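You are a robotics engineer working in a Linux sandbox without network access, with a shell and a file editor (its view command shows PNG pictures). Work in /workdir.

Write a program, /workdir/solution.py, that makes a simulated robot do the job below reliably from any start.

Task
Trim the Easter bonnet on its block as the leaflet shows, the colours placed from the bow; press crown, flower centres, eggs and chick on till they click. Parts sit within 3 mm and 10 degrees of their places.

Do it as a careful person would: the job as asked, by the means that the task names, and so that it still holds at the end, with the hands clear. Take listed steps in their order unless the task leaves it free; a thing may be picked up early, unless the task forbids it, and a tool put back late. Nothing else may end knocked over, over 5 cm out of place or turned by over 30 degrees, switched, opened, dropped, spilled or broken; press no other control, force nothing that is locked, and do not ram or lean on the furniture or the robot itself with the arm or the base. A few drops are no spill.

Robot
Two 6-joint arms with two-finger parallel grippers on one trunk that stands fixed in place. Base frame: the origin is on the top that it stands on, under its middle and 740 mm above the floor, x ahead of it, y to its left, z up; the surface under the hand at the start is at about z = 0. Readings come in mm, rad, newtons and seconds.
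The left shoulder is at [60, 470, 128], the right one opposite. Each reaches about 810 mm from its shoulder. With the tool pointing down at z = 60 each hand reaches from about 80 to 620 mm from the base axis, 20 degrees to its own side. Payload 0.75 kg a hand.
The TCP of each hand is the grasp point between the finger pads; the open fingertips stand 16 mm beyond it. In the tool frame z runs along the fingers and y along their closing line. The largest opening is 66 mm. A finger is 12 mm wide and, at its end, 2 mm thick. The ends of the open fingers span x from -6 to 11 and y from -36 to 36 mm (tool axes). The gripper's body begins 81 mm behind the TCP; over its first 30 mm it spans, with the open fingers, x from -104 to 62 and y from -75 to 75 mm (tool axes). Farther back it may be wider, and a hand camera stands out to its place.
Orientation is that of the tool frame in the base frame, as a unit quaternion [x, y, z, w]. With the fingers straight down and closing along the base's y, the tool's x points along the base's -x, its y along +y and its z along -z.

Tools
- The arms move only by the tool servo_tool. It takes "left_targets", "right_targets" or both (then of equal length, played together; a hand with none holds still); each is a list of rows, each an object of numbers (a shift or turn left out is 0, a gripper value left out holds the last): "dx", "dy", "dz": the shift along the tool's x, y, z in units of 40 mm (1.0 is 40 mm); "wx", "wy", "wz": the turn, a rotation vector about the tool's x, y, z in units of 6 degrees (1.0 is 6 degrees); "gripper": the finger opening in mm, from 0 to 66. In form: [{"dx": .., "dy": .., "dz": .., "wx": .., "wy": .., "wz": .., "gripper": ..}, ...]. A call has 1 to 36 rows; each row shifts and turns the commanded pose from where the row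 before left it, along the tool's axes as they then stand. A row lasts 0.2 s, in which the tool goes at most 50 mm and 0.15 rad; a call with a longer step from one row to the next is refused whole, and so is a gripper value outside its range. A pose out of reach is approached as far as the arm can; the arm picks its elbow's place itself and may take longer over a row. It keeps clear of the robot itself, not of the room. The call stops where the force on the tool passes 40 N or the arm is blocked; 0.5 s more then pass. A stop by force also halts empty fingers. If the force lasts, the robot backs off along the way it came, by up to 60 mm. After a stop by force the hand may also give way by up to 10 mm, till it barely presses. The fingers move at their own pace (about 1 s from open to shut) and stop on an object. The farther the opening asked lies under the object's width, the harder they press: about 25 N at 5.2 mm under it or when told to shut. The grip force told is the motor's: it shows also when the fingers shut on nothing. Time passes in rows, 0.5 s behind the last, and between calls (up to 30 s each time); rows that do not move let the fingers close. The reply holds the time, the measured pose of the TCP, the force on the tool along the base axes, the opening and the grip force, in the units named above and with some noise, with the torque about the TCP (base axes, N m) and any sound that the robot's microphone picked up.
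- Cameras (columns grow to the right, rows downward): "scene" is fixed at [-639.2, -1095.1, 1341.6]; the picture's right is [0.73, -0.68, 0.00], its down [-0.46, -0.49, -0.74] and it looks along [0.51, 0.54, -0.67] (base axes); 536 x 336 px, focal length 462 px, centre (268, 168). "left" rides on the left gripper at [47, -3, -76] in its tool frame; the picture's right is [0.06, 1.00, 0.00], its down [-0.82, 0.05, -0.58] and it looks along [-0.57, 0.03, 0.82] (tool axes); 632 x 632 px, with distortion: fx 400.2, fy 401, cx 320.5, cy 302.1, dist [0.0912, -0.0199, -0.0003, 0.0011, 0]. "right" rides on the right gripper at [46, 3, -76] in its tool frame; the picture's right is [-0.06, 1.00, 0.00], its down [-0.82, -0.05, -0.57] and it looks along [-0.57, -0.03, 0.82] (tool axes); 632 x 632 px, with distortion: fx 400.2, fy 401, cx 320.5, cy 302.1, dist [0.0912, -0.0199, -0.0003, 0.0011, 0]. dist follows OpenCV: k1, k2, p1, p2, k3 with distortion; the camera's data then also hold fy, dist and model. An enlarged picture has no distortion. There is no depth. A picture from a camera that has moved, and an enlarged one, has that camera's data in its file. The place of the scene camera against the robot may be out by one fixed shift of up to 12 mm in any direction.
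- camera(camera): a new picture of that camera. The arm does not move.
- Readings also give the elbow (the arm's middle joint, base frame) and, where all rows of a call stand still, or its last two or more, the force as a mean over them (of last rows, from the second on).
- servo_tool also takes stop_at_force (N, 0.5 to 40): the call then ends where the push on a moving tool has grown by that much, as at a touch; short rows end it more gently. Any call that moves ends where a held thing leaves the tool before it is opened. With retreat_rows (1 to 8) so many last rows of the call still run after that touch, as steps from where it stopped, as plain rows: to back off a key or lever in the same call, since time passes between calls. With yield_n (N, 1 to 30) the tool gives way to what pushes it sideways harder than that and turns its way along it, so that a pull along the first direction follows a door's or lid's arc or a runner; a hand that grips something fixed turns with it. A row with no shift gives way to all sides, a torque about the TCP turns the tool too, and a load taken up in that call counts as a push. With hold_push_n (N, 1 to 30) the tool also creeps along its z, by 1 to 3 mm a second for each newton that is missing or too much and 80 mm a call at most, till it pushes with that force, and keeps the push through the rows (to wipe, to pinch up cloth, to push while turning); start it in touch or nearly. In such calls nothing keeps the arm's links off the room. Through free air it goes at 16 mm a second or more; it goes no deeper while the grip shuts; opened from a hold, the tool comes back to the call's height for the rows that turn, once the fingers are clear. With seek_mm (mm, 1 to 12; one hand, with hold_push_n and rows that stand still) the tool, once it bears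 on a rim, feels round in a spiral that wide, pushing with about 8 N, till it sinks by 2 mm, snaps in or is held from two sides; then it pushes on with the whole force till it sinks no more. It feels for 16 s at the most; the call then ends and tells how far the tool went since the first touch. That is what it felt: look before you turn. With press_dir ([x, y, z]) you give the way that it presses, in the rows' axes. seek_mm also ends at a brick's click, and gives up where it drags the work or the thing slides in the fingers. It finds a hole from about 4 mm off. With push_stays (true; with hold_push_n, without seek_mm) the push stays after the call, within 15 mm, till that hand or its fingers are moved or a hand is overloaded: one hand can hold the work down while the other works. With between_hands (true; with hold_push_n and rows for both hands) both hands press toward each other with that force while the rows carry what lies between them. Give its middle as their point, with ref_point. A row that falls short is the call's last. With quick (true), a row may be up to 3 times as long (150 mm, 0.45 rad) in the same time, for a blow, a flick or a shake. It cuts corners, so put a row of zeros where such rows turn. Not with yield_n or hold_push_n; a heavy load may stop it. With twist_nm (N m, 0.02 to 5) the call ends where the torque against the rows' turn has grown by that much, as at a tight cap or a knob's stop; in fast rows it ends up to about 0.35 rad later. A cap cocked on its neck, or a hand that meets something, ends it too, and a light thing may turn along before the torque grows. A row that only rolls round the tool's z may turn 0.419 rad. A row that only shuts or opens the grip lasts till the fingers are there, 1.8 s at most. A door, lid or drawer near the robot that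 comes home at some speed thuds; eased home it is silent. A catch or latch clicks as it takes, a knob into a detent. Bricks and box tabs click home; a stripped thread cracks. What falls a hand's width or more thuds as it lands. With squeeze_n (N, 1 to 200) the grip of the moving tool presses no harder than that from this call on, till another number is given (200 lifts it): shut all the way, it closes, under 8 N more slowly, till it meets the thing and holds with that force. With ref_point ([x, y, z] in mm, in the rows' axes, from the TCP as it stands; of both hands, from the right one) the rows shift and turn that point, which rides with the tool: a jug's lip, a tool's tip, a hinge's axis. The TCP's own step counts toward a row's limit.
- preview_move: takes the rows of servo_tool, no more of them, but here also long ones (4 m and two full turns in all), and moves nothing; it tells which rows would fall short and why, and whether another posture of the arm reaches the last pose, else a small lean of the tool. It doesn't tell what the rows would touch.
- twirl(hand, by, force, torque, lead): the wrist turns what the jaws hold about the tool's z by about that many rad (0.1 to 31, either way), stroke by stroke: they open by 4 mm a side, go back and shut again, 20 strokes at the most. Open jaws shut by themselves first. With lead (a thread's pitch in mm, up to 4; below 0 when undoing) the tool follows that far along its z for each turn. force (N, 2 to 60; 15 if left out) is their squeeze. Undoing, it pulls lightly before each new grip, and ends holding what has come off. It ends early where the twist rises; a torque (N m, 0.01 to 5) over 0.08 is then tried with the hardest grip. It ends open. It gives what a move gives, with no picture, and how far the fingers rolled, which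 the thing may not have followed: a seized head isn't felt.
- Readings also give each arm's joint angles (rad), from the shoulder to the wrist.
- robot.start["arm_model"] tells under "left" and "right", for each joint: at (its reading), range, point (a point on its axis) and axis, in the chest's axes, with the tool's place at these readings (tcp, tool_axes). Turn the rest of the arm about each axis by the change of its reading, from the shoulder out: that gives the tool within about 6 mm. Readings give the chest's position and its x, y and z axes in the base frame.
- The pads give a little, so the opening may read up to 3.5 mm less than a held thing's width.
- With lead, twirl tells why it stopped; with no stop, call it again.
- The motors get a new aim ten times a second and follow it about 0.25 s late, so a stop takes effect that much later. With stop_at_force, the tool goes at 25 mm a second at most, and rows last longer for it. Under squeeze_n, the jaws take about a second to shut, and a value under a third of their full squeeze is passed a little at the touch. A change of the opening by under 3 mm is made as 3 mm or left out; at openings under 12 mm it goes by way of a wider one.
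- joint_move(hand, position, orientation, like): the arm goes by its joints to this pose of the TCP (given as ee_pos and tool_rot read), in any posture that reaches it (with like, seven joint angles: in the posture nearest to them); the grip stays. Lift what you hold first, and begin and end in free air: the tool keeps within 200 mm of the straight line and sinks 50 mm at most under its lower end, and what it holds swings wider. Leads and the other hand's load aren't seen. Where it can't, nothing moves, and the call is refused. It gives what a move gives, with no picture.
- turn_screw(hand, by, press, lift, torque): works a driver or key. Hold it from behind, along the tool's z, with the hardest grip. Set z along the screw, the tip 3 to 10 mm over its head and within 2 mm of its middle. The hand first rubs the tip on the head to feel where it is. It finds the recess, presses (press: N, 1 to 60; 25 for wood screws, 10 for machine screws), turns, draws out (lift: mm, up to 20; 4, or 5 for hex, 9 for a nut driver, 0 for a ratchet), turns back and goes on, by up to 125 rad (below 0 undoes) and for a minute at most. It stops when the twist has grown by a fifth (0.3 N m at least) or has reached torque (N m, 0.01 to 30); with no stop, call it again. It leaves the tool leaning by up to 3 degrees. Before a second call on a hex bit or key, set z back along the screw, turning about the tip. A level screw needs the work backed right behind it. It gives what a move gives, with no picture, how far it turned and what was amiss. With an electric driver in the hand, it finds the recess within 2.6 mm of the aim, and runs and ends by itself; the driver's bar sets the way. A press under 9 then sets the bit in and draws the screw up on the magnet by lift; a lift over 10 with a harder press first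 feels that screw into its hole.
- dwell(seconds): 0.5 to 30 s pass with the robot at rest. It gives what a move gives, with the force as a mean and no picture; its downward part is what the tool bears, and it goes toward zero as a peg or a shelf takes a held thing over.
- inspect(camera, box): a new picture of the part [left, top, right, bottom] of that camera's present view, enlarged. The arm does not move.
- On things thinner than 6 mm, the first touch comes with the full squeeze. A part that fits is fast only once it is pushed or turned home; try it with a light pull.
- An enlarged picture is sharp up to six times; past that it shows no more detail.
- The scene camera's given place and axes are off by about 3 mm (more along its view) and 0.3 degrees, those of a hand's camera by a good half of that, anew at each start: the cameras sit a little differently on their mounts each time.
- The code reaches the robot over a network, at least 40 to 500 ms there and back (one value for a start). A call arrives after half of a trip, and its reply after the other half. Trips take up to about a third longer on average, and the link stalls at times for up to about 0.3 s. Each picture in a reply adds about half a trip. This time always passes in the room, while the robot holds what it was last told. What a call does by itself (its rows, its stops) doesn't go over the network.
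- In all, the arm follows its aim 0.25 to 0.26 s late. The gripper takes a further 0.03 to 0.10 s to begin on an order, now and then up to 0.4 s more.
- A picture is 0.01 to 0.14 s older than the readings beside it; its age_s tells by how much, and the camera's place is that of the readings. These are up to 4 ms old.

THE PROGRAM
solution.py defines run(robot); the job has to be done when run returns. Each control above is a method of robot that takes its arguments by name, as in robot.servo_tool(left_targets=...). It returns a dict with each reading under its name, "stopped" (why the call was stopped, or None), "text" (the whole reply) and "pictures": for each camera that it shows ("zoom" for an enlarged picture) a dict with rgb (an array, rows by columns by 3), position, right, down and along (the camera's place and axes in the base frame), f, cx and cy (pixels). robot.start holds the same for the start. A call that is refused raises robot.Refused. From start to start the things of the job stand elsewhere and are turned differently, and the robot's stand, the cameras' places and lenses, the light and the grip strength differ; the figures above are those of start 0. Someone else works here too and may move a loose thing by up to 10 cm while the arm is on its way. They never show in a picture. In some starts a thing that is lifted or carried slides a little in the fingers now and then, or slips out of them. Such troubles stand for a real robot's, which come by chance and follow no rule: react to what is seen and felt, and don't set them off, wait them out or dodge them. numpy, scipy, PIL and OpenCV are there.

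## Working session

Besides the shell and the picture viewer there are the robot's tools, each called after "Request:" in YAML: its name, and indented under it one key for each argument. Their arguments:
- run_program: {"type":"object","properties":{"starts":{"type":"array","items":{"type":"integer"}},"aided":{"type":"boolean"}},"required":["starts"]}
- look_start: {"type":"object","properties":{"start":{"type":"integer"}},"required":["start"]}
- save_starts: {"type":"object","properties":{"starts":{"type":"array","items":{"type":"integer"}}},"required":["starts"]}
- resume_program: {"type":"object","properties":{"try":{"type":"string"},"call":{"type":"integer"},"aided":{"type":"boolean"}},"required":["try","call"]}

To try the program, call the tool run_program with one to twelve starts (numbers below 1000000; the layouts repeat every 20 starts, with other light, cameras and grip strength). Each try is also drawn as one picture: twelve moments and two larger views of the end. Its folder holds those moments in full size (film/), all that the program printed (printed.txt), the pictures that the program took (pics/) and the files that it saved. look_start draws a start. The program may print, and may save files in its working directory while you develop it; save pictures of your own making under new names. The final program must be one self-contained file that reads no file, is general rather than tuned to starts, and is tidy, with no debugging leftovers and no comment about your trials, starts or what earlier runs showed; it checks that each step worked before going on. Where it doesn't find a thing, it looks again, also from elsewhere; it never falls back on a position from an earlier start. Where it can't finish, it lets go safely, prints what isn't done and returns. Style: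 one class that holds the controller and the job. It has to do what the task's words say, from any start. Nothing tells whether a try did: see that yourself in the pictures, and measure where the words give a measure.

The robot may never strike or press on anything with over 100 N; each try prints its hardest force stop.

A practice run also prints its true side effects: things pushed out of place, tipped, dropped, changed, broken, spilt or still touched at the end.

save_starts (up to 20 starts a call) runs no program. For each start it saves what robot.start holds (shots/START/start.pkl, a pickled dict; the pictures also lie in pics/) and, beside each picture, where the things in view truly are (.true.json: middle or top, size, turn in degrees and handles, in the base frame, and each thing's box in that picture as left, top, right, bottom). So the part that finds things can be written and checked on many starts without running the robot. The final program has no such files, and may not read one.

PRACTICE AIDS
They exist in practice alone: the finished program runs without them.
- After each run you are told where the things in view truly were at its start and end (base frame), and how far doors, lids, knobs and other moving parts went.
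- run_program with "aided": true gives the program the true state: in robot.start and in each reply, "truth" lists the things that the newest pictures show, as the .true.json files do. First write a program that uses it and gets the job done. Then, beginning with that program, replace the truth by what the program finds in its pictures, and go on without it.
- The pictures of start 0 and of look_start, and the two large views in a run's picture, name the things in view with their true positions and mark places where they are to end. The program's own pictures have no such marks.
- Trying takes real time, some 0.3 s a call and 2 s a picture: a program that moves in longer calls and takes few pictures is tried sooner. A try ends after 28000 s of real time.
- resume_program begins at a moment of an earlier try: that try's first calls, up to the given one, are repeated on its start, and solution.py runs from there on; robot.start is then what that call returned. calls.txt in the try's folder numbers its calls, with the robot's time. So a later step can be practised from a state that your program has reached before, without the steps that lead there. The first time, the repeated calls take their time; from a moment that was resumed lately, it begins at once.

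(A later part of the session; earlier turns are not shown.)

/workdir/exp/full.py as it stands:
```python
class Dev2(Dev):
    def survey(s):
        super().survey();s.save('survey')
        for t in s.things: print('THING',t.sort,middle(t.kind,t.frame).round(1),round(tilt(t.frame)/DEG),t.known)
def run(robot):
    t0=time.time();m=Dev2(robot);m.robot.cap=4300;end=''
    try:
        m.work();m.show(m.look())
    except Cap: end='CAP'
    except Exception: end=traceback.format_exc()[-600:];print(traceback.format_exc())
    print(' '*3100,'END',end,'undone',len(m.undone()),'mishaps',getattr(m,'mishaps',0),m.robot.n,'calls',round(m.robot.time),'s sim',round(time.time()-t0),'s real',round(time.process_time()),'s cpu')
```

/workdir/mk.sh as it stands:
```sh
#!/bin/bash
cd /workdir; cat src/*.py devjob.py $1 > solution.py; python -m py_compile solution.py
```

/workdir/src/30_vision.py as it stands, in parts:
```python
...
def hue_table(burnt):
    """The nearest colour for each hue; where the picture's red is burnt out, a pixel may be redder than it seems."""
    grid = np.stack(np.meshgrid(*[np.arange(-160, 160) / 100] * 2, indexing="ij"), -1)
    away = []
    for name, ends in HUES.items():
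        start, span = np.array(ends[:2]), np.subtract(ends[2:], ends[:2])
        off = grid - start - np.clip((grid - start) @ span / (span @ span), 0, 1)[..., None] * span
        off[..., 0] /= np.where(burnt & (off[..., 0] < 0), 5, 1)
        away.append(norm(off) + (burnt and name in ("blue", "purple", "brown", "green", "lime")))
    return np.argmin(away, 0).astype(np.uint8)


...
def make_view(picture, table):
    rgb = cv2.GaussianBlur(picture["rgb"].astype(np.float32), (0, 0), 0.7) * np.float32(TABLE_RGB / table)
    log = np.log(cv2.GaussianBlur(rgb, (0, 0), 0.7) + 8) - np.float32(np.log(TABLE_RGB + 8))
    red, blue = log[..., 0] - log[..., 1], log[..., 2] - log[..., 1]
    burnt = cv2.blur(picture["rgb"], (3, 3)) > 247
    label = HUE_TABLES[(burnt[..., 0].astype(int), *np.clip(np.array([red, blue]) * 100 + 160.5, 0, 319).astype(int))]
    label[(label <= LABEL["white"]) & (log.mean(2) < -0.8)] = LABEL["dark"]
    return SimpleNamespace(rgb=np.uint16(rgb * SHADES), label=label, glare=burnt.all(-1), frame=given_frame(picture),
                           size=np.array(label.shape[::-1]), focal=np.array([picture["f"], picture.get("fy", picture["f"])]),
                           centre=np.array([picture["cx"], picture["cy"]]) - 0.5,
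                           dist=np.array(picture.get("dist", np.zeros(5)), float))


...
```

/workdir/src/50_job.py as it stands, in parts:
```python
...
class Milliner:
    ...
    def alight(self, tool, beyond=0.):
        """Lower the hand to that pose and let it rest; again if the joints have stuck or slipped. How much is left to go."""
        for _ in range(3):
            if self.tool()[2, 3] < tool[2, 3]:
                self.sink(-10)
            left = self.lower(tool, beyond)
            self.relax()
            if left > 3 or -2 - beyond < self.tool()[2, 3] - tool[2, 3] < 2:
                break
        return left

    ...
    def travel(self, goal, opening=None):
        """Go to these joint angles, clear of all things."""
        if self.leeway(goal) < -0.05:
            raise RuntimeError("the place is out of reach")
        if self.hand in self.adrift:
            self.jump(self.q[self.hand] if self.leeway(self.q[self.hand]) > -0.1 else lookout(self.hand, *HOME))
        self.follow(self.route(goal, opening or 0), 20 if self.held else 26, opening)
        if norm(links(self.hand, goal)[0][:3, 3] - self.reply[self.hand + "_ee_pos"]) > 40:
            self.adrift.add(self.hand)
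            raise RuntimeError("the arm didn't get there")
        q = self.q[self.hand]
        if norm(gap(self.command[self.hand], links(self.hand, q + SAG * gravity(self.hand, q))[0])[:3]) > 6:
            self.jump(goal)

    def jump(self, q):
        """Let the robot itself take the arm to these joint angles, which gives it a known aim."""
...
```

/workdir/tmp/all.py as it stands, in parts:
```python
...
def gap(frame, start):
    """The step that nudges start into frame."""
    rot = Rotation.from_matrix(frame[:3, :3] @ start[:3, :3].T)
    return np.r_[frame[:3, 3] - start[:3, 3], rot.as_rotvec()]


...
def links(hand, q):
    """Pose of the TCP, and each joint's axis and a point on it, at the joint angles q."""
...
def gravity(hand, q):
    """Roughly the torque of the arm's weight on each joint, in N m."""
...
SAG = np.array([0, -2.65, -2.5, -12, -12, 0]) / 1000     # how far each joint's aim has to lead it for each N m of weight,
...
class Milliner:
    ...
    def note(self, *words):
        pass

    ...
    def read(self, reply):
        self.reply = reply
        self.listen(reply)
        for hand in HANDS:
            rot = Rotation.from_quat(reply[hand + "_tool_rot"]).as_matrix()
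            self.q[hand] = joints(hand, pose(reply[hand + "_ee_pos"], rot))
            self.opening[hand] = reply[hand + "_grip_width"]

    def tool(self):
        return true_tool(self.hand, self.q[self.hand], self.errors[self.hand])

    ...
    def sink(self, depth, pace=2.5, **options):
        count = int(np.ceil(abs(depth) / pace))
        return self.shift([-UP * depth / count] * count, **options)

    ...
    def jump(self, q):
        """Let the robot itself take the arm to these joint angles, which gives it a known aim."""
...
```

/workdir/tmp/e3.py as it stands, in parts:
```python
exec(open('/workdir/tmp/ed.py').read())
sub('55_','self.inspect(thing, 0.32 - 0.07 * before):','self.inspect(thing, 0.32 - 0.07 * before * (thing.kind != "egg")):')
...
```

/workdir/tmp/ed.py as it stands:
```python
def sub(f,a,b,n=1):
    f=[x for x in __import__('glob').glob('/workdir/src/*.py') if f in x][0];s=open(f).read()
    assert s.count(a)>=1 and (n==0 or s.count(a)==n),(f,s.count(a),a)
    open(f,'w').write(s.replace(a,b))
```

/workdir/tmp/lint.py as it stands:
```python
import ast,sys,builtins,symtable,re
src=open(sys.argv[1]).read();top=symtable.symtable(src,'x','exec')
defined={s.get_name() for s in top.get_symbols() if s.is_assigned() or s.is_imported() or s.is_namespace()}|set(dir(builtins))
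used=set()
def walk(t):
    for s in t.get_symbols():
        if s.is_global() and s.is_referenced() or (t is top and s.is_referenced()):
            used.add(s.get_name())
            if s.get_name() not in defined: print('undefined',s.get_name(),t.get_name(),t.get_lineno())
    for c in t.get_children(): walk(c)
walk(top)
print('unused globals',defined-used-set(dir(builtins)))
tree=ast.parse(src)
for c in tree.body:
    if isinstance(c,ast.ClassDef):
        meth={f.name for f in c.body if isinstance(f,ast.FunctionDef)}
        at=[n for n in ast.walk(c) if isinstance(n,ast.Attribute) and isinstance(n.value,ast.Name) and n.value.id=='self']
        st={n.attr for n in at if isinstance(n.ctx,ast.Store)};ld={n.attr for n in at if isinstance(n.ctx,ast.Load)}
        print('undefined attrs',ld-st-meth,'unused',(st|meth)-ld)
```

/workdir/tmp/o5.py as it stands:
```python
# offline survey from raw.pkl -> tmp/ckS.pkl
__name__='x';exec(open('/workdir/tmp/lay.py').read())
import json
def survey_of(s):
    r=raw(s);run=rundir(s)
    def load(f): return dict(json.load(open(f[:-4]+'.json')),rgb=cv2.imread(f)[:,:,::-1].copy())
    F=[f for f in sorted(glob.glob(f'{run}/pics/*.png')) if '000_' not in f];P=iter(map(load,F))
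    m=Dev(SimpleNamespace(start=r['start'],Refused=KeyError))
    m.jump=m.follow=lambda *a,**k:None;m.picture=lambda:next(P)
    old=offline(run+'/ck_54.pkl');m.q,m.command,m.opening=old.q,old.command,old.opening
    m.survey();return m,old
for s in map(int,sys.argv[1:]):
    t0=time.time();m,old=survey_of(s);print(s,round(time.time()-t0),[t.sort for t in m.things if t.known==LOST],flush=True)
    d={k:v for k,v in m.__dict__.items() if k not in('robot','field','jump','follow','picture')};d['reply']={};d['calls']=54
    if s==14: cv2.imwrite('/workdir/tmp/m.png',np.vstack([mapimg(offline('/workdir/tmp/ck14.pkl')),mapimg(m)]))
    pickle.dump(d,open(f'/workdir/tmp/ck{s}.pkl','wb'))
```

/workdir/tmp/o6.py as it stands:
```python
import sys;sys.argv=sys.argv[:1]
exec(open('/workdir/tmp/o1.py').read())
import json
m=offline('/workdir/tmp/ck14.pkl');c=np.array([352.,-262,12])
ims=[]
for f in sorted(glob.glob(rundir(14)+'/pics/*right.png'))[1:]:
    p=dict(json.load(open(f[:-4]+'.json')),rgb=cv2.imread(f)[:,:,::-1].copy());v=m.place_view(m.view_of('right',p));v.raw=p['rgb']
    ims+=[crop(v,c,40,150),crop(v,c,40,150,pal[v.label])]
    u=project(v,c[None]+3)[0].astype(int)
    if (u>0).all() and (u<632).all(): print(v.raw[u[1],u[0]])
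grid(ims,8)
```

View /workdir/tmp/m.png

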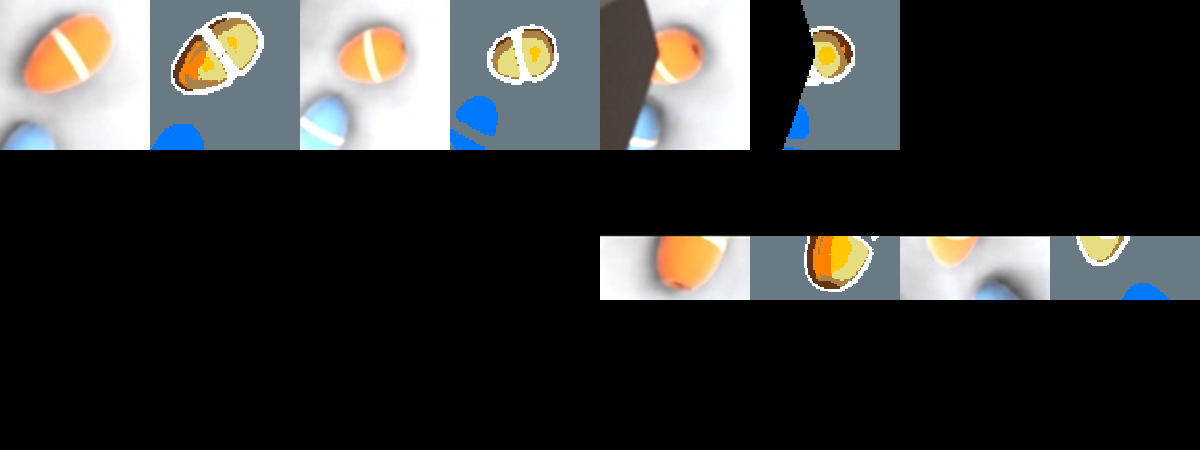

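```bash
cd /workdir; sed -i 's/("blue", "purple", "brown", "green", "lime")/("blue", "purple", "brown", "wood", "green", "lime")/; s/(3, 3)) > 247/(3, 3)) > 242/' src/30_vision.py; sed -i 's/u=project(v,c\[None\]+3)/u=project(v,c[None]+[8,0,3])/; s/print(v.raw\[u\[1\],u\[0\]\])/print(v.raw[u[1],u[0]-12:u[0]+12:4].tolist())/' tmp/o6.py; python tmp/o6.py; cp tmp/m.png tmp/m2.png; (python tmp/o5.py 14 & python tmp/p2.py 0 2 4; wait)
```

```text
[[214, 182, 173], [204, 182, 177], [196, 189, 190], [200, 197, 200], [208, 206, 207], [215, 214, 216]]
[[215, 215, 218], [221, 220, 224], [216, 215, 218], [214, 212, 214], [217, 214, 216], [221, 219, 221]]
[[76, 69, 66], [200, 200, 204], [205, 206, 211], [203, 204, 207], [205, 204, 209], [211, 210, 214]]
[[255, 195, 127], [251, 197, 165], [208, 204, 206], [213, 212, 215], [220, 219, 222], [222, 220, 223]]
14 53 [('egg', 'orange')]
0
    moves
    32
    74s
    high ('leaf', 'green') 38 [ 236. -434.    7.]
2
    moves
    30
    50s
    high ('centre', 'gold') 35 [538. -34.   7.]
4
    moves
    32
    75s
    high ('centre', 'gold') 31 [ 534. -269.    6.]
    high ('centre', 'gold') 46 [525. -98.   8.]
```

View /workdir/tmp/m2.png

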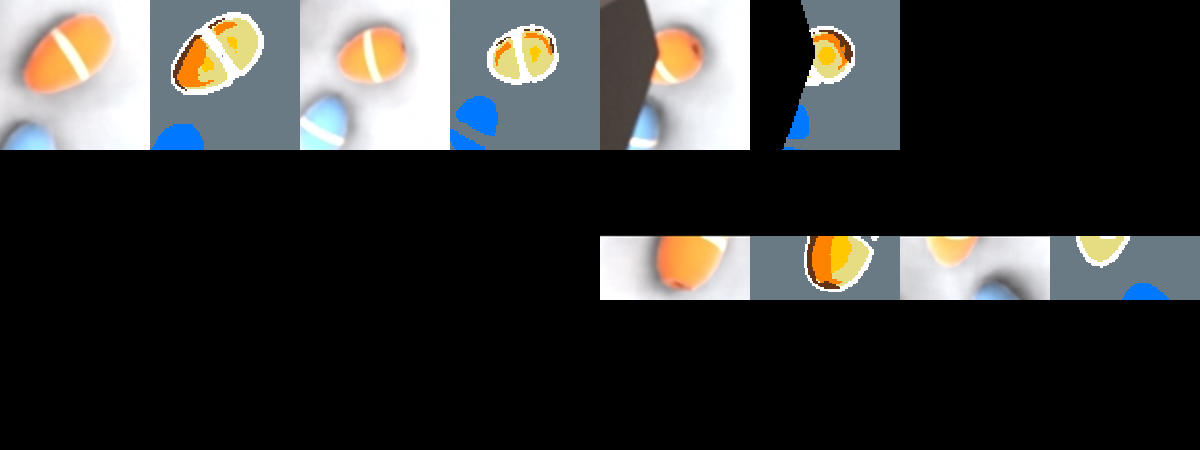

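```bash
cd /workdir; python - <<'E'
exec(open('/workdir/tmp/ed.py').read())
sub('50_','''> 6:
            self.jump(goal)
''','''> 6:
            self.note("DRIFT", gap(self.command[self.hand], links(self.hand, q + SAG * gravity(self.hand, q))[0])[:3])
            self.jump(goal)
''')
sub('50_','''            if self.tool()[2, 3] < tool[2, 3]:
                self.sink(-10)
''','''            if self.tool()[2, 3] < tool[2, 3]:
                self.note("TOO LOW", self.tool()[2, 3] - tool[2, 3])
                self.sink(-10)
''')
E
./mk.sh exp/full.py; cat src/*.py > tmp/all.py; python tmp/lint.py tmp/all.py; df -h /workdir | tail -1; du -sh runs
```

```text
unused globals {'run'}
undefined attrs set() unused {'work', '__init__'}
/dev/vda        252G   12G   70G  15% /
9.7G	runs
```

Request:
run_program:
  starts: [0,1,4,6,7,8,10,11,12,13,15,19]
  aided: true

```text
start 0: the program ran to its end; ended at 3747 s after 1787 calls; force stops 0; side effects: none; picture: runs/065_start0/film.png
truly, at the start (base frame, mm): wooden hat block middle [253.0, -26.0, 34.0], turned -89.0 degrees; bonnet brim middle [215.0, 233.0, 13.0], turned -125.0 degrees; lilac hatband middle [407.0, 190.0, 7.0], turned 14.0 degrees; yarn nest middle [429.0, 322.0, 7.0], turned -105.0 degrees; felt leaf ring middle [224.0, -180.0, 6.0], turned 130.0 degrees; large pink flower middle [371.0, -324.0, 9.0], turned 22.0 degrees; small purple flower middle [451.0, -403.0, 9.0], turned 106.0 degrees; felt leaf ring middle [225.0, -437.0, 6.0], turned -174.0 degrees; large lilac flower middle [290.0, -322.0, 9.0], turned -64.0 degrees; small white flower middle [-4.0, -188.0, 9.0], turned 127.0 degrees; felt leaf ring middle [204.0, -331.0, 6.0], turned -59.0 degrees; large purple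 flower middle [373.0, -243.0, 9.0], turned 76.0 degrees; small pink flower middle [1.0, -298.0, 9.0], turned 127.0 degrees; bonnet crown middle [428.0, 85.0, 26.0], turned -80.0 degrees; felt chick middle [378.0, 415.0, 12.0], turned -18.0 degrees; blue felt egg middle [219.0, -118.0, 12.0], turned 70.0 degrees
truly, at the end (base frame, mm): wooden hat block middle [254.0, -26.0, 34.0], turned -88.0 degrees; bonnet brim middle [255.0, -26.0, 53.0], turned -119.0 degrees; lilac hatband middle [255.0, -26.0, 50.0], turned 12.0 degrees; yarn nest middle [256.0, -26.0, 86.0], turned -118.0 degrees; felt leaf ring middle [213.0, -77.0, 49.0], turned 121.0 degrees; large pink flower middle [213.0, -77.0, 55.0], turned 31.0 degrees; felt leaf ring middle [232.0, 36.0, 49.0], turned 61.0 degrees; large lilac flower middle [320.0, -36.0, 55.0], turned -89.0 degrees; felt leaf ring middle [321.0, -36.0, 49.0], turned 0.0 degrees; large purple flower middle [232.0, 36.0, 55.0], turned 151.0 degrees; bonnet crown middle [255.0, -26.0, 69.0], turned -79.0 degrees; felt chick middle [255.0, -26.0, 103.0], turned -116.0 degrees; blue felt egg middle [190.0, -15.0, 60.0], turned 168.0 degrees; orange felt egg middle [278.0, -87.0, 60.0], turned -89.0 degrees; long divider middle [318.0, -484.0, 19.0], turned 0.0 degrees; short divider middle [318.0, -520.0, 19.0], turned 0.0 degrees
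                                                                                                                                                                                                                                                                                                                                                                                                                                                                                                                                                                                                                                                                                                                                                                                                                                                                                                                                                                                                                                                                                                                                                                                                                                                                                                                                                                                                                                                                                                                                                                                                                                                                                                                                                                                                                                                                                                                                                                                                                                                                                                                                                                                                                                                                                                                                                                                                                                                                                                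                                END  undone 0 mishaps 2 1787 calls 3747 s sim 3514 s real 413 s cpu

start 1: the program ran to its end; ended at 3404 s after 1534 calls; force stops 0; side effects: none; picture: runs/065_start1/film.png
truly, at the start (base frame, mm): wooden hat block middle [333.0, 22.0, 34.0], turned -109.0 degrees; bonnet brim middle [273.0, 273.0, 13.0], turned 158.0 degrees; lilac hatband middle [484.0, 201.0, 7.0], turned 101.0 degrees; yarn nest middle [496.0, 314.0, 7.0], turned 171.0 degrees; felt leaf ring middle [232.0, -133.0, 6.0], turned -94.0 degrees; large pink flower middle [404.0, -320.0, 9.0], turned -6.0 degrees; small purple flower middle [444.0, -392.0, 9.0], turned 35.0 degrees; felt leaf ring middle [215.0, -341.0, 6.0], turned -99.0 degrees; large lilac flower middle [292.0, -342.0, 9.0], turned 165.0 degrees; small white flower middle [154.0, -62.0, 9.0], turned -121.0 degrees; felt leaf ring middle [141.0, -223.0, 6.0], turned 149.0 degrees; large purple flower middle [307.0, -158.0, 9.0], turned -5.0 degrees; small pink flower middle [283.0, -244.0, 9.0], turned -179.0 degrees; bonnet crown middle [480.0, 63.0, 26.0], turned -98.0 degrees; felt chick middle [480.0, 393.0, 12.0], turned 7.0 degrees; flower centre middle [419.0, 244.0, 8.0], turned -168.0 degrees
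truly, at the end (base frame, mm): bonnet brim middle [348.0, 21.0, 53.0], turned 168.0 degrees; lilac hatband middle [348.0, 21.0, 50.0], turned -148.0 degrees; yarn nest middle [347.0, 21.0, 86.0], turned 80.0 degrees; felt leaf ring middle [286.0, 46.0, 49.0], turned -18.0 degrees; large pink flower middle [287.0, 45.0, 55.0], turned -16.0 degrees; small purple flower middle [286.0, 46.0, 58.0], turned -46.0 degrees; felt leaf ring middle [399.0, 61.0, 49.0], turned 108.0 degrees; large lilac flower middle [357.0, -45.0, 55.0], turned -162.0 degrees; small white flower middle [357.0, -45.0, 58.0], turned -132.0 degrees; felt leaf ring middle [356.0, -45.0, 49.0], turned 169.0 degrees; large purple flower middle [399.0, 61.0, 55.0], turned -101.0 degrees; small pink flower middle [399.0, 61.0, 58.0], turned 168.0 degrees; bonnet crown middle [348.0, 21.0, 69.0], turned -104.0 degrees; felt chick middle [319.0, -12.0, 55.0], turned 46.0 degrees; flower centre middle [286.0, 45.0, 65.0], turned -177.0 degrees; blue felt egg middle [338.0, 86.0, 60.0], turned -46.0 degrees
                                                                                                                                                                                                                                                                                                                                                                                                                                                                                                                                                                                                                                                                                                                                                                                                                                                                                                                                                                                                                                                                                                                                                                                                                                                                                                                                                              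                                                                                                                                                                                                                                                                                                                                                                                                                                                                                                                                                                                                                                                                                                                                                                                                                                                                                                                                                                                                                                                                                                                                                                 END  undone 1 mishaps 13 1534 calls 3404 s sim 3392 s real 425 s cpu

start 4: the program ran to its end; ended at 2157 s after 915 calls; force stops 0; side effects: none; picture: runs/065_start4/film.png
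truly, at the start (base frame, mm): wooden hat block middle [332.0, 36.0, 34.0], turned -90.0 degrees; bonnet brim middle [200.0, 257.0, 13.0], turned -99.0 degrees; lilac hatband middle [484.0, 205.0, 7.0], turned 79.0 degrees; yarn nest middle [377.0, 357.0, 7.0], turned 118.0 degrees; felt leaf ring middle [331.0, -113.0, 6.0], turned -102.0 degrees; large pink flower middle [63.0, -131.0, 9.0], turned -43.0 degrees; small purple flower middle [285.0, -260.0, 9.0], turned -68.0 degrees; felt leaf ring middle [212.0, -219.0, 6.0], turned -93.0 degrees; large lilac flower middle [190.0, -38.0, 9.0], turned -82.0 degrees; small white flower middle [398.0, -329.0, 9.0], turned 76.0 degrees; felt leaf ring middle [124.0, -332.0, 6.0], turned 143.0 degrees; large purple flower middle [354.0, -215.0, 9.0], turned 102.0 degrees; small pink flower middle [410.0, -137.0, 9.0], turned -87.0 degrees; bonnet crown middle [469.0, 93.0, 26.0], turned -100.0 degrees; felt chick middle [375.0, 176.0, 12.0], turned -3.0 degrees; blue felt egg middle [296.0, -345.0, 12.0], turned 63.0 degrees
truly, at the end (base frame, mm): bonnet brim middle [333.0, 36.0, 53.0], turned -99.0 degrees; lilac hatband middle [333.0, 36.0, 50.0], turned 51.0 degrees; yarn nest middle [377.0, 357.0, 7.0], turned 118.0 degrees; felt leaf ring middle [291.0, 86.0, 49.0], turned 141.0 degrees; large pink flower middle [311.0, -26.0, 55.0], turned -8.0 degrees; small purple flower middle [311.0, -26.0, 58.0], turned -100.0 degrees; felt leaf ring middle [312.0, -26.0, 49.0], turned -99.0 degrees; large lilac flower middle [399.0, 48.0, 55.0], turned -67.0 degrees; small white flower middle [398.0, 49.0, 58.0], turned -159.0 degrees; felt leaf ring middle [398.0, 48.0, 49.0], turned 21.0 degrees; large purple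 flower middle [290.0, 86.0, 55.0], turned -132.0 degrees; small pink flower middle [290.0, 86.0, 58.0], turned -100.0 degrees; bonnet crown middle [333.0, 36.0, 69.0], turned -97.0 degrees; felt chick middle [375.0, 176.0, 12.0], turned -3.0 degrees; flower centre middle [518.0, -64.0, 8.0], turned 21.0 degrees; blue felt egg middle [296.0, -345.0, 12.0], turned 63.0 degrees
                                                                                                                                                                                                                                                                                                                                                                                                                                                                                                                                                                                                                                                                                                                                                                                                                                                                                                                                                                                                                                                                                                                                                                                                                                                                                                                                                                                                                                                                                                                                                                                                                                                                                                                                                                                                                                                                                                                                                                                                                                                                                                     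                                                                                                                                                                                                                                                                                                                                                                                                                           END  undone 6 mishaps 20 915 calls 2156 s sim 2312 s real 314 s cpu

start 6: the program ran to its end; ended at 2296 s after 1123 calls; force stops 0; side effects: none; picture: runs/065_start6/film.png
truly, at the start (base frame, mm): wooden hat block middle [349.0, 139.0, 34.0], turned -91.0 degrees; bonnet brim middle [287.0, 353.0, 13.0], turned -82.0 degrees; lilac hatband middle [465.0, 303.0, 7.0], turned -100.0 degrees; yarn nest middle [463.0, 429.0, 7.0], turned -148.0 degrees; felt leaf ring middle [107.0, -204.0, 6.0], turned 101.0 degrees; large pink flower middle [275.0, -89.0, 9.0], turned -86.0 degrees; small purple flower middle [352.0, -124.0, 9.0], turned -12.0 degrees; felt leaf ring middle [184.0, -49.0, 6.0], turned 91.0 degrees; large lilac flower middle [197.0, -145.0, 9.0], turned -41.0 degrees; small white flower middle [425.0, 17.0, 9.0], turned -60.0 degrees; felt leaf ring middle [214.0, 72.0, 6.0], turned -89.0 degrees; large purple flower middle [340.0, -8.0, 9.0], turned -47.0 degrees; small pink flower middle [423.0, -81.0, 9.0], turned 56.0 degrees; bonnet crown middle [487.0, 210.0, 26.0], turned -91.0 degrees; felt chick middle [358.0, 551.0, 12.0], turned -15.0 degrees; flower centre middle [482.0, -3.0, 18.0], turned 111.0 degrees
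truly, at the end (base frame, mm): wooden hat block middle [349.0, 138.0, 34.0], turned -90.0 degrees; bonnet brim middle [350.0, 137.0, 53.0], turned -76.0 degrees; lilac hatband middle [349.0, 137.0, 50.0], turned -100.0 degrees; yarn nest middle [350.0, 137.0, 86.0], turned -156.0 degrees; felt leaf ring middle [290.0, 166.0, 49.0], turned 105.0 degrees; large pink flower middle [354.0, 72.0, 55.0], turned -45.0 degrees; small purple flower middle [354.0, 72.0, 58.0], turned -76.0 degrees; felt leaf ring middle [404.0, 175.0, 49.0], turned 105.0 degrees; large lilac flower middle [404.0, 175.0, 55.0], turned -104.0 degrees; small white flower middle [404.0, 175.0, 58.0], turned -135.0 degrees; felt leaf ring middle [354.0, 71.0, 49.0], turned -75.0 degrees; large purple flower middle [290.0, 166.0, 55.0], turned 15.0 degrees; small pink flower middle [290.0, 166.0, 58.0], turned 106.0 degrees; bonnet crown middle [350.0, 137.0, 69.0], turned -90.0 degrees; felt chick middle [350.0, 137.0, 103.0], turned -72.0 degrees; blue felt egg middle [295.0, 100.0, 60.0], turned -87.0 degrees
                                                                                                                                                                                                                                                                                                                                                                                                                                                                                                                                                                                                                                                                                                                                                                                                                                                                                                                                                                                                                                                                                                                                                                                                                                                                                                                                                  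                                                                                                                                                                                                                                                                                                                                                                                                                                                                                                                                                                                                                                                                                                                                                                                                                                                                                                                                                                                                                                                                                                                                                                              END  undone 0 mishaps 0 1123 calls 2295 s sim 2432 s real 238 s cpu

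start 7: the program ran to its end; ended at 2892 s after 1235 calls; force stops 1, the hardest at 41 N; side effects: none; picture: runs/065_start7/film.png
truly, at the start (base frame, mm): wooden hat block middle [314.0, 230.0, 34.0], turned -83.0 degrees; bonnet brim middle [323.0, 438.0, 13.0], turned -90.0 degrees; lilac hatband middle [470.0, 384.0, 7.0], turned -81.0 degrees; yarn nest middle [480.0, 549.0, 7.0], turned 39.0 degrees; felt leaf ring middle [114.0, 221.0, 6.0], turned 14.0 degrees; large pink flower middle [264.0, 3.0, 9.0], turned 0.0 degrees; small purple flower middle [483.0, -136.0, 9.0], turned 30.0 degrees; felt leaf ring middle [391.0, -82.0, 6.0], turned 10.0 degrees; large lilac flower middle [260.0, -109.0, 9.0], turned -164.0 degrees; small white flower middle [173.0, 325.0, 9.0], turned -93.0 degrees; felt leaf ring middle [169.0, -37.0, 6.0], turned -67.0 degrees; large purple flower middle [341.0, 54.0, 9.0], turned -53.0 degrees; small pink flower middle [137.0, 62.0, 9.0], turned -26.0 degrees; bonnet crown middle [473.0, 292.0, 26.0], turned -62.0 degrees; felt chick middle [245.0, 610.0, 12.0], turned 42.0 degrees; flower centre middle [481.0, 394.0, 11.0], turned -160.0 degrees
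truly, at the end (base frame, mm): bonnet brim middle [315.0, 229.0, 53.0], turned -87.0 degrees; lilac hatband middle [314.0, 229.0, 50.0], turned -93.0 degrees; yarn nest middle [314.0, 229.0, 86.0], turned 35.0 degrees; felt leaf ring middle [306.0, 164.0, 49.0], turned 32.0 degrees; large pink flower middle [306.0, 163.0, 55.0], turned 1.0 degrees; small purple flower middle [306.0, 164.0, 58.0], turned 28.0 degrees; felt leaf ring middle [262.0, 269.0, 49.0], turned 34.0 degrees; large lilac flower middle [375.0, 254.0, 55.0], turned 123.0 degrees; small white flower middle [376.0, 254.0, 58.0], turned -27.0 degrees; felt leaf ring middle [376.0, 255.0, 49.0], turned -27.0 degrees; large purple flower middle [262.0, 269.0, 55.0], turned -56.0 degrees; small pink flower middle [263.0, 269.0, 58.0], turned -27.0 degrees; bonnet crown middle [315.0, 229.0, 69.0], turned -63.0 degrees; felt chick middle [315.0, 229.0, 103.0], turned -91.0 degrees; blue felt egg middle [254.0, 204.0, 60.0], turned 97.0 degrees; orange felt egg middle [367.0, 189.0, 60.0], turned -43.0 degrees
                                                                                                                                                                                                                                                                                                                                                                                                                                                                                                                                                                                                                                                                                                                                                                                                                                                                                                                                                                                                                                                                                                                                                                                                                                                                                                                                                          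                                                                                                                                                                                                                                                                                                                                                                                                                                                                                                                                                                                                                                                                                                                                                                                                                                                                                                                                                                                                                                                                                                                                                                      END  undone 0 mishaps 0 1235 calls 2892 s sim 2861 s real 267 s cpu

start 8: the program ran to its end; ended at 2935 s after 1317 calls; force stops 0; side effects: none; picture: runs/065_start8/film.png
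truly, at the start (base frame, mm): wooden hat block middle [312.0, 245.0, 34.0], turned -91.0 degrees; bonnet brim middle [330.0, 454.0, 13.0], turned -93.0 degrees; lilac hatband middle [491.0, 397.0, 7.0], turned -178.0 degrees; yarn nest middle [250.0, 622.0, 7.0], turned 163.0 degrees; felt leaf ring middle [242.0, 95.0, 6.0], turned -102.0 degrees; large pink flower middle [378.0, -7.0, 9.0], turned -124.0 degrees; small purple flower middle [397.0, -88.0, 9.0], turned 156.0 degrees; felt leaf ring middle [250.0, -21.0, 6.0], turned -93.0 degrees; large lilac flower middle [304.0, -163.0, 9.0], turned -173.0 degrees; small white flower middle [119.0, 51.0, 9.0], turned -133.0 degrees; felt leaf ring middle [109.0, -83.0, 6.0], turned 54.0 degrees; large purple flower middle [329.0, 109.0, 9.0], turned 92.0 degrees; small pink flower middle [576.0, -123.0, 9.0], turned 71.0 degrees; bonnet crown middle [486.0, 554.0, 26.0], turned 75.0 degrees; felt chick middle [501.0, 630.0, 12.0], turned -90.0 degrees; flower centre middle [522.0, 154.0, 8.0], turned -47.0 degrees
truly, at the end (base frame, mm): bonnet brim middle [311.0, 242.0, 53.0], turned -93.0 degrees; lilac hatband middle [311.0, 242.0, 50.0], turned 179.0 degrees; yarn nest middle [312.0, 242.0, 86.0], turned 169.0 degrees; felt leaf ring middle [296.0, 178.0, 49.0], turned -94.0 degrees; large pink flower middle [295.0, 178.0, 55.0], turned -1.0 degrees; small purple flower middle [296.0, 178.0, 58.0], turned 90.0 degrees; felt leaf ring middle [374.0, 262.0, 49.0], turned -94.0 degrees; large lilac flower middle [375.0, 262.0, 55.0], turned 176.0 degrees; small white flower middle [374.0, 262.0, 58.0], turned -154.0 degrees; felt leaf ring middle [263.0, 287.0, 49.0], turned -33.0 degrees; large purple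 flower middle [263.0, 287.0, 55.0], turned 118.0 degrees; small pink flower middle [263.0, 287.0, 58.0], turned 88.0 degrees; bonnet crown middle [311.0, 242.0, 69.0], turned 73.0 degrees; felt chick middle [311.0, 242.0, 103.0], turned -89.0 degrees; flower centre middle [263.0, 288.0, 65.0], turned -81.0 degrees; blue felt egg middle [248.0, 224.0, 60.0], turned -57.0 degrees
                                                                                                                                                                                                                                                                                                                                                                                                                                                                                                                                                                                                                                                                                                                                                                                                                                                                                                                                                                                                                                                                                                                                                                                                                                                                                                                                                                                                                                                                                                                                                                                                                                                                                                                                                                                                                                                                                                                                                                                                                                                                                                  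                                                                                                                                                                                                                                                                                                                                                                                                                              END  undone 0 mishaps 0 1317 calls 2935 s sim 2957 s real 311 s cpu

start 10: the program ran to its end; ended at 2901 s after 1316 calls; force stops 0; side effects: none; picture: runs/065_start10/film.png
truly, at the start (base frame, mm): wooden hat block middle [302.0, 232.0, 34.0], turned -85.0 degrees; bonnet brim middle [242.0, 445.0, 13.0], turned -88.0 degrees; lilac hatband middle [439.0, 558.0, 7.0], turned 172.0 degrees; yarn nest middle [347.0, 622.0, 7.0], turned -145.0 degrees; felt leaf ring middle [251.0, 82.0, 6.0], turned -81.0 degrees; large pink flower middle [568.0, -129.0, 9.0], turned 168.0 degrees; small purple flower middle [249.0, -193.0, 9.0], turned -143.0 degrees; felt leaf ring middle [412.0, 16.0, 6.0], turned 43.0 degrees; large lilac flower middle [142.0, 51.0, 9.0], turned -5.0 degrees; small white flower middle [425.0, 193.0, 9.0], turned -23.0 degrees; felt leaf ring middle [319.0, -79.0, 6.0], turned -92.0 degrees; large purple flower middle [412.0, -81.0, 9.0], turned -77.0 degrees; small pink flower middle [400.0, -168.0, 9.0], turned 36.0 degrees; bonnet crown middle [488.0, 287.0, 26.0], turned 119.0 degrees; flower centre middle [499.0, 198.0, 23.0], turned -91.0 degrees; blue felt egg middle [221.0, -14.0, 12.0], turned -124.0 degrees
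truly, at the end (base frame, mm): wooden hat block middle [303.0, 231.0, 34.0], turned -84.0 degrees; bonnet brim middle [302.0, 231.0, 53.0], turned -43.0 degrees; lilac hatband middle [302.0, 230.0, 50.0], turned 173.0 degrees; yarn nest middle [302.0, 230.0, 86.0], turned -135.0 degrees; felt leaf ring middle [341.0, 177.0, 49.0], turned -105.0 degrees; large pink flower middle [341.0, 177.0, 55.0], turned -74.0 degrees; small purple flower middle [341.0, 177.0, 58.0], turned 75.0 degrees; felt leaf ring middle [328.0, 291.0, 49.0], turned -42.0 degrees; large lilac flower middle [327.0, 291.0, 55.0], turned -74.0 degrees; small white flower middle [328.0, 291.0, 58.0], turned 17.0 degrees; felt leaf ring middle [236.0, 223.0, 49.0], turned -45.0 degrees; large purple flower middle [236.0, 223.0, 55.0], turned -17.0 degrees; small pink flower middle [236.0, 222.0, 58.0], turned 72.0 degrees; bonnet crown middle [302.0, 231.0, 69.0], turned 125.0 degrees; felt chick middle [302.0, 231.0, 103.0], turned -41.0 degrees; flower centre middle [341.0, 178.0, 65.0], turned -91.0 degrees
                                                                                                                                                                                                                                                                                                                                                                                                                                                                                                                                                                                                                                                                                                                                                                                                                                                                                                                                                                                                                                                                                                                                                                                                                                                                                                                                                   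                                                                                                                                                                                                                                                                                                                                                                                                                                                                                                                                                                                                                                                                                                                                                                                                                                                                                                                                                                                                                                                                                                                                                                             END  undone 0 mishaps 3 1316 calls 2901 s sim 2760 s real 260 s cpu

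start 11: the program ran to its end; ended at 2654 s after 1266 calls; force stops 0; side effects: none; picture: runs/065_start11/film.png
truly, at the start (base frame, mm): wooden hat block middle [326.0, 161.0, 34.0], turned -78.0 degrees; bonnet brim middle [278.0, 387.0, 13.0], turned 106.0 degrees; lilac hatband middle [468.0, 339.0, 7.0], turned -83.0 degrees; yarn nest middle [454.0, 430.0, 7.0], turned -106.0 degrees; felt leaf ring middle [251.0, -5.0, 6.0], turned -95.0 degrees; large pink flower middle [325.0, -214.0, 9.0], turned 152.0 degrees; small purple flower middle [543.0, -270.0, 9.0], turned -13.0 degrees; felt leaf ring middle [256.0, -106.0, 6.0], turned -102.0 degrees; large lilac flower middle [460.0, -253.0, 9.0], turned 108.0 degrees; small white flower middle [169.0, 143.0, 9.0], turned -172.0 degrees; felt leaf ring middle [123.0, -227.0, 6.0], turned 52.0 degrees; large purple flower middle [340.0, -20.0, 9.0], turned -58.0 degrees; small pink flower middle [95.0, 103.0, 9.0], turned 111.0 degrees; bonnet crown middle [471.0, 208.0, 26.0], turned -108.0 degrees; felt chick middle [474.0, 499.0, 12.0], turned -84.0 degrees; flower centre middle [491.0, 137.0, 8.0], turned 29.0 degrees
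truly, at the end (base frame, mm): bonnet brim middle [327.0, 161.0, 53.0], turned 106.0 degrees; lilac hatband middle [328.0, 161.0, 50.0], turned -67.0 degrees; yarn nest middle [328.0, 161.0, 86.0], turned -110.0 degrees; felt leaf ring middle [321.0, 227.0, 49.0], turned -73.0 degrees; large pink flower middle [321.0, 227.0, 55.0], turned 139.0 degrees; small purple flower middle [321.0, 226.0, 58.0], turned -10.0 degrees; felt leaf ring middle [275.0, 122.0, 49.0], turned 166.0 degrees; large lilac flower middle [274.0, 122.0, 55.0], turned -163.0 degrees; small white flower middle [275.0, 122.0, 58.0], turned 166.0 degrees; felt leaf ring middle [389.0, 134.0, 49.0], turned 48.0 degrees; large purple flower middle [388.0, 134.0, 55.0], turned -109.0 degrees; small pink flower middle [388.0, 135.0, 58.0], turned 107.0 degrees; bonnet crown middle [327.0, 161.0, 69.0], turned -107.0 degrees; felt chick middle [327.0, 161.0, 102.0], turned 109.0 degrees; flower centre middle [388.0, 134.0, 65.0], turned 52.0 degrees; blue felt egg middle [381.0, 200.0, 60.0], turned -30.0 degrees
                                                                                                                                                                                                                                                                                                                                                                                                                                                                                                                                                                                                                                                                                                                                                                                                                                                                                                                                                                                                                                                                                                                                                                                                                                                                                                                                                   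                                                                                                                                                                                                                                                                                                                                                                                                                                                                                                                                                                                                                                                                                                                                                                                                                                                                                                                                                                                                                                                                                                                                                                             END  undone 0 mishaps 0 1266 calls 2654 s sim 2708 s real 262 s cpu

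start 12: the program ran to its end; ended at 3280 s after 1395 calls; force stops 0; side effects: none; picture: runs/065_start12/film.png
truly, at the start (base frame, mm): wooden hat block middle [294.0, 90.0, 34.0], turned -90.0 degrees; bonnet brim middle [257.0, 284.0, 13.0], turned -92.0 degrees; lilac hatband middle [434.0, 192.0, 7.0], turned 64.0 degrees; yarn nest middle [420.0, 369.0, 7.0], turned -42.0 degrees; felt leaf ring middle [135.0, -44.0, 6.0], turned -111.0 degrees; large pink flower middle [272.0, -43.0, 9.0], turned -93.0 degrees; small purple flower middle [418.0, -343.0, 9.0], turned 4.0 degrees; felt leaf ring middle [203.0, -138.0, 6.0], turned -73.0 degrees; large lilac flower middle [40.0, -263.0, 9.0], turned -89.0 degrees; small white flower middle [-16.0, -102.0, 9.0], turned -118.0 degrees; felt leaf ring middle [215.0, -276.0, 6.0], turned -56.0 degrees; large purple flower middle [151.0, 95.0, 9.0], turned 63.0 degrees; small pink flower middle [435.0, -245.0, 9.0], turned -159.0 degrees; bonnet crown middle [263.0, 449.0, 26.0], turned -109.0 degrees; felt chick middle [362.0, 463.0, 12.0], turned -146.0 degrees; flower centre middle [487.0, 54.0, 8.0], turned 4.0 degrees
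truly, at the end (base frame, mm): bonnet brim middle [294.0, 89.0, 53.0], turned -93.0 degrees; lilac hatband middle [294.0, 88.0, 50.0], turned 61.0 degrees; yarn nest middle [294.0, 88.0, 86.0], turned -45.0 degrees; felt leaf ring middle [357.0, 108.0, 49.0], turned -92.0 degrees; large pink flower middle [280.0, 24.0, 55.0], turned -64.0 degrees; small purple flower middle [279.0, 25.0, 58.0], turned 88.0 degrees; felt leaf ring middle [280.0, 25.0, 49.0], turned -93.0 degrees; large lilac flower middle [357.0, 108.0, 55.0], turned -123.0 degrees; small white flower middle [358.0, 108.0, 58.0], turned 146.0 degrees; felt leaf ring middle [245.0, 133.0, 49.0], turned -94.0 degrees; large purple flower middle [246.0, 134.0, 55.0], turned 57.0 degrees; small pink flower middle [245.0, 134.0, 58.0], turned 147.0 degrees; bonnet crown middle [294.0, 89.0, 69.0], turned -112.0 degrees; felt chick middle [294.0, 89.0, 103.0], turned -98.0 degrees; flower centre middle [246.0, 134.0, 65.0], turned -2.0 degrees; blue felt egg middle [231.0, 69.0, 60.0], turned -3.0 degrees
                                                                                                                                                                                                                                                                                                                                                                                                                                                                                                                                                                                                                                                                                                                                                                                                                                                                                                                                                                                                                                                                                                                                                                                                                                                                                                                                                                 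                                                                                                                                                                                                                                                                                                                                                                                                                                                                                                                                                                                                                                                                                                                                                                                                                                                                                                                                                                                                                                                                                                                                                               END  undone 0 mishaps 1 1395 calls 3280 s sim 3177 s real 326 s cpu

start 13: the program ran to its end; ended at 2858 s after 1307 calls; force stops 0; side effects: none; picture: runs/065_start13/film.png
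truly, at the start (base frame, mm): wooden hat block middle [301.0, 47.0, 34.0], turned -85.0 degrees; bonnet brim middle [241.0, 282.0, 13.0], turned -115.0 degrees; lilac hatband middle [488.0, 205.0, 7.0], turned -81.0 degrees; yarn nest middle [419.0, 309.0, 7.0], turned -63.0 degrees; felt leaf ring middle [343.0, -140.0, 6.0], turned -82.0 degrees; large pink flower middle [118.0, -146.0, 9.0], turned 91.0 degrees; small purple flower middle [424.0, -250.0, 9.0], turned -141.0 degrees; felt leaf ring middle [245.0, -209.0, 6.0], turned -68.0 degrees; large lilac flower middle [349.0, -281.0, 9.0], turned -67.0 degrees; small white flower middle [130.0, -44.0, 9.0], turned -16.0 degrees; felt leaf ring middle [141.0, -304.0, 6.0], turned -47.0 degrees; large purple flower middle [132.0, 42.0, 9.0], turned 38.0 degrees; small pink flower middle [423.0, -179.0, 9.0], turned -34.0 degrees; bonnet crown middle [430.0, 111.0, 26.0], turned -91.0 degrees; felt chick middle [447.0, 389.0, 12.0], turned 75.0 degrees; flower centre middle [504.0, 52.0, 8.0], turned 119.0 degrees
truly, at the end (base frame, mm): bonnet brim middle [302.0, 46.0, 53.0], turned -127.0 degrees; lilac hatband middle [303.0, 46.0, 50.0], turned -88.0 degrees; yarn nest middle [302.0, 46.0, 86.0], turned -119.0 degrees; felt leaf ring middle [255.0, 1.0, 49.0], turned -66.0 degrees; large pink flower middle [255.0, 1.0, 55.0], turned 84.0 degrees; small purple flower middle [254.0, 1.0, 58.0], turned -127.0 degrees; felt leaf ring middle [366.0, 27.0, 49.0], turned -5.0 degrees; large lilac flower middle [366.0, 27.0, 55.0], turned -96.0 degrees; small white flower middle [366.0, 27.0, 58.0], turned 113.0 degrees; felt leaf ring middle [287.0, 110.0, 49.0], turned 171.0 degrees; large purple flower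 middle [288.0, 111.0, 55.0], turned 23.0 degrees; small pink flower middle [287.0, 111.0, 58.0], turned -6.0 degrees; bonnet crown middle [302.0, 46.0, 69.0], turned -103.0 degrees; felt chick middle [302.0, 46.0, 103.0], turned -124.0 degrees; flower centre middle [365.0, 27.0, 65.0], turned 27.0 degrees; blue felt egg middle [239.0, 65.0, 60.0], turned -103.0 degrees
                                                                                                                                                                                                                                                                                                                                                                                                                                                                                                                                                                                                                                                                                                                                                                                                                                                                                                                                                                                                                                                                                                                                                                                                                                                                                                                                                                                                                                                                                                                                                                                                                                                                                                                                                                                                                                                                                                                                                                                                                                                                                                           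                                                                                                                                                                                                                                                                                                                                                                                                                     END  undone 0 mishaps 1 1307 calls 2858 s sim 2966 s real 310 s cpu

start 15: the program ran to its end; ended at 3918 s after 1696 calls; force stops 0; side effects: none; picture: runs/065_start15/film.png
truly, at the start (base frame, mm): wooden hat block middle [354.0, 43.0, 34.0], turned -93.0 degrees; bonnet brim middle [233.0, 258.0, 13.0], turned 179.0 degrees; lilac hatband middle [486.0, 251.0, 7.0], turned -79.0 degrees; yarn nest middle [357.0, 412.0, 7.0], turned -81.0 degrees; felt leaf ring middle [194.0, -32.0, 6.0], turned -117.0 degrees; large pink flower middle [343.0, -235.0, 9.0], turned -94.0 degrees; small purple flower middle [353.0, -80.0, 9.0], turned -126.0 degrees; felt leaf ring middle [245.0, -201.0, 6.0], turned -88.0 degrees; large lilac flower middle [374.0, -350.0, 9.0], turned 98.0 degrees; small white flower middle [121.0, -29.0, 9.0], turned -165.0 degrees; felt leaf ring middle [92.0, -198.0, 6.0], turned -179.0 degrees; large purple flower middle [422.0, -193.0, 9.0], turned 125.0 degrees; small pink flower middle [466.0, -374.0, 9.0], turned -147.0 degrees; bonnet crown middle [491.0, 93.0, 26.0], turned 16.0 degrees; felt chick middle [391.0, 297.0, 12.0], turned 167.0 degrees; flower centre middle [416.0, -119.0, 8.0], turned 32.0 degrees
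truly, at the end (base frame, mm): bonnet brim middle [355.0, 43.0, 53.0], turned -177.0 degrees; lilac hatband middle [356.0, 43.0, 50.0], turned -73.0 degrees; yarn nest middle [356.0, 43.0, 86.0], turned -82.0 degrees; felt leaf ring middle [290.0, 52.0, 49.0], turned -177.0 degrees; large pink flower middle [290.0, 52.0, 55.0], turned -24.0 degrees; small purple flower middle [290.0, 52.0, 58.0], turned -174.0 degrees; felt leaf ring middle [381.0, -18.0, 49.0], turned -57.0 degrees; large lilac flower middle [381.0, -18.0, 55.0], turned -147.0 degrees; small white flower middle [381.0, -18.0, 58.0], turned 120.0 degrees; felt leaf ring middle [395.0, 96.0, 49.0], turned -177.0 degrees; large purple flower middle [395.0, 96.0, 55.0], turned 33.0 degrees; small pink flower middle [395.0, 96.0, 58.0], turned -176.0 degrees; bonnet crown middle [355.0, 43.0, 69.0], turned 9.0 degrees; felt chick middle [355.0, 43.0, 103.0], turned -175.0 degrees; flower centre middle [290.0, 52.0, 65.0], turned 82.0 degrees; blue felt egg middle [330.0, 104.0, 60.0], turned -59.0 degrees
                                                                                                                                                                                                                                                                                                                                                                                                                                                                                                                                                                                                                                                                                                                                                                                                                                                                                                                                                                                                                                                                                                                                                                                                                                                                                                                                                              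                                                                                                                                                                                                                                                                                                                                                                                                                                                                                                                                                                                                                                                                                                                                                                                                                                                                                                                                                                                                                                                                                                                                                                  END  undone 0 mishaps 0 1696 calls 3918 s sim 3299 s real 316 s cpu

start 19: the program ran to its end; ended at 2789 s after 1374 calls; force stops 0; side effects: none; picture: runs/065_start19/film.png
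truly, at the start (base frame, mm): wooden hat block middle [333.0, -16.0, 34.0], turned -81.0 degrees; bonnet brim middle [218.0, 228.0, 13.0], turned 5.0 degrees; lilac hatband middle [483.0, 159.0, 7.0], turned -91.0 degrees; yarn nest middle [394.0, 301.0, 7.0], turned -82.0 degrees; felt leaf ring middle [182.0, -58.0, 6.0], turned -89.0 degrees; large pink flower middle [109.0, -155.0, 9.0], turned 96.0 degrees; small purple flower middle [399.0, -254.0, 9.0], turned 54.0 degrees; felt leaf ring middle [254.0, -227.0, 6.0], turned 174.0 degrees; large lilac flower middle [322.0, -382.0, 9.0], turned 99.0 degrees; small white flower middle [340.0, -168.0, 9.0], turned -61.0 degrees; felt leaf ring middle [181.0, -333.0, 6.0], turned 147.0 degrees; large purple flower middle [475.0, -427.0, 9.0], turned -34.0 degrees; small pink flower middle [479.0, -351.0, 9.0], turned -26.0 degrees; bonnet crown middle [399.0, 135.0, 26.0], turned -79.0 degrees; felt chick middle [417.0, 209.0, 12.0], turned -48.0 degrees; flower centre middle [322.0, -223.0, 8.0], turned 21.0 degrees
truly, at the end (base frame, mm): wooden hat block middle [337.0, -15.0, 34.0], turned -83.0 degrees; bonnet brim middle [337.0, -14.0, 53.0], turned -128.0 degrees; lilac hatband middle [338.0, -14.0, 50.0], turned -129.0 degrees; yarn nest middle [338.0, -14.0, 86.0], turned 34.0 degrees; felt leaf ring middle [400.0, -34.0, 49.0], turned -126.0 degrees; large pink flower middle [288.0, -57.0, 55.0], turned 87.0 degrees; small purple flower middle [288.0, -57.0, 58.0], turned 57.0 degrees; felt leaf ring middle [288.0, -58.0, 49.0], turned 53.0 degrees; large lilac flower middle [400.0, -34.0, 55.0], turned -156.0 degrees; small white flower middle [400.0, -34.0, 58.0], turned -126.0 degrees; felt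 leaf ring middle [324.0, 51.0, 49.0], turned -7.0 degrees; large purple flower middle [324.0, 51.0, 55.0], turned 24.0 degrees; small pink flower middle [324.0, 51.0, 58.0], turned -65.0 degrees; bonnet crown middle [337.0, -14.0, 69.0], turned -89.0 degrees; felt chick middle [337.0, -14.0, 103.0], turned -127.0 degrees; flower centre middle [324.0, 51.0, 65.0], turned 172.0 degrees
                                                                                                                                                                                                                                                                                                                                                                                                                                                                                                                                                                                                                                                                                                                                                                                                                                                                                                                                                                                                                                                                                                                                                                                                                                                                                                                                                                                                                                                                                                                                                                                                                                                                                                                                                                                                                                                                                                                                                                                                                                                                                            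                                                                                                                                                                                                                                                                                                                                                                                                                                    END  undone 0 mishaps 0 1374 calls 2789 s sim 3123 s real 291 s cpu
```

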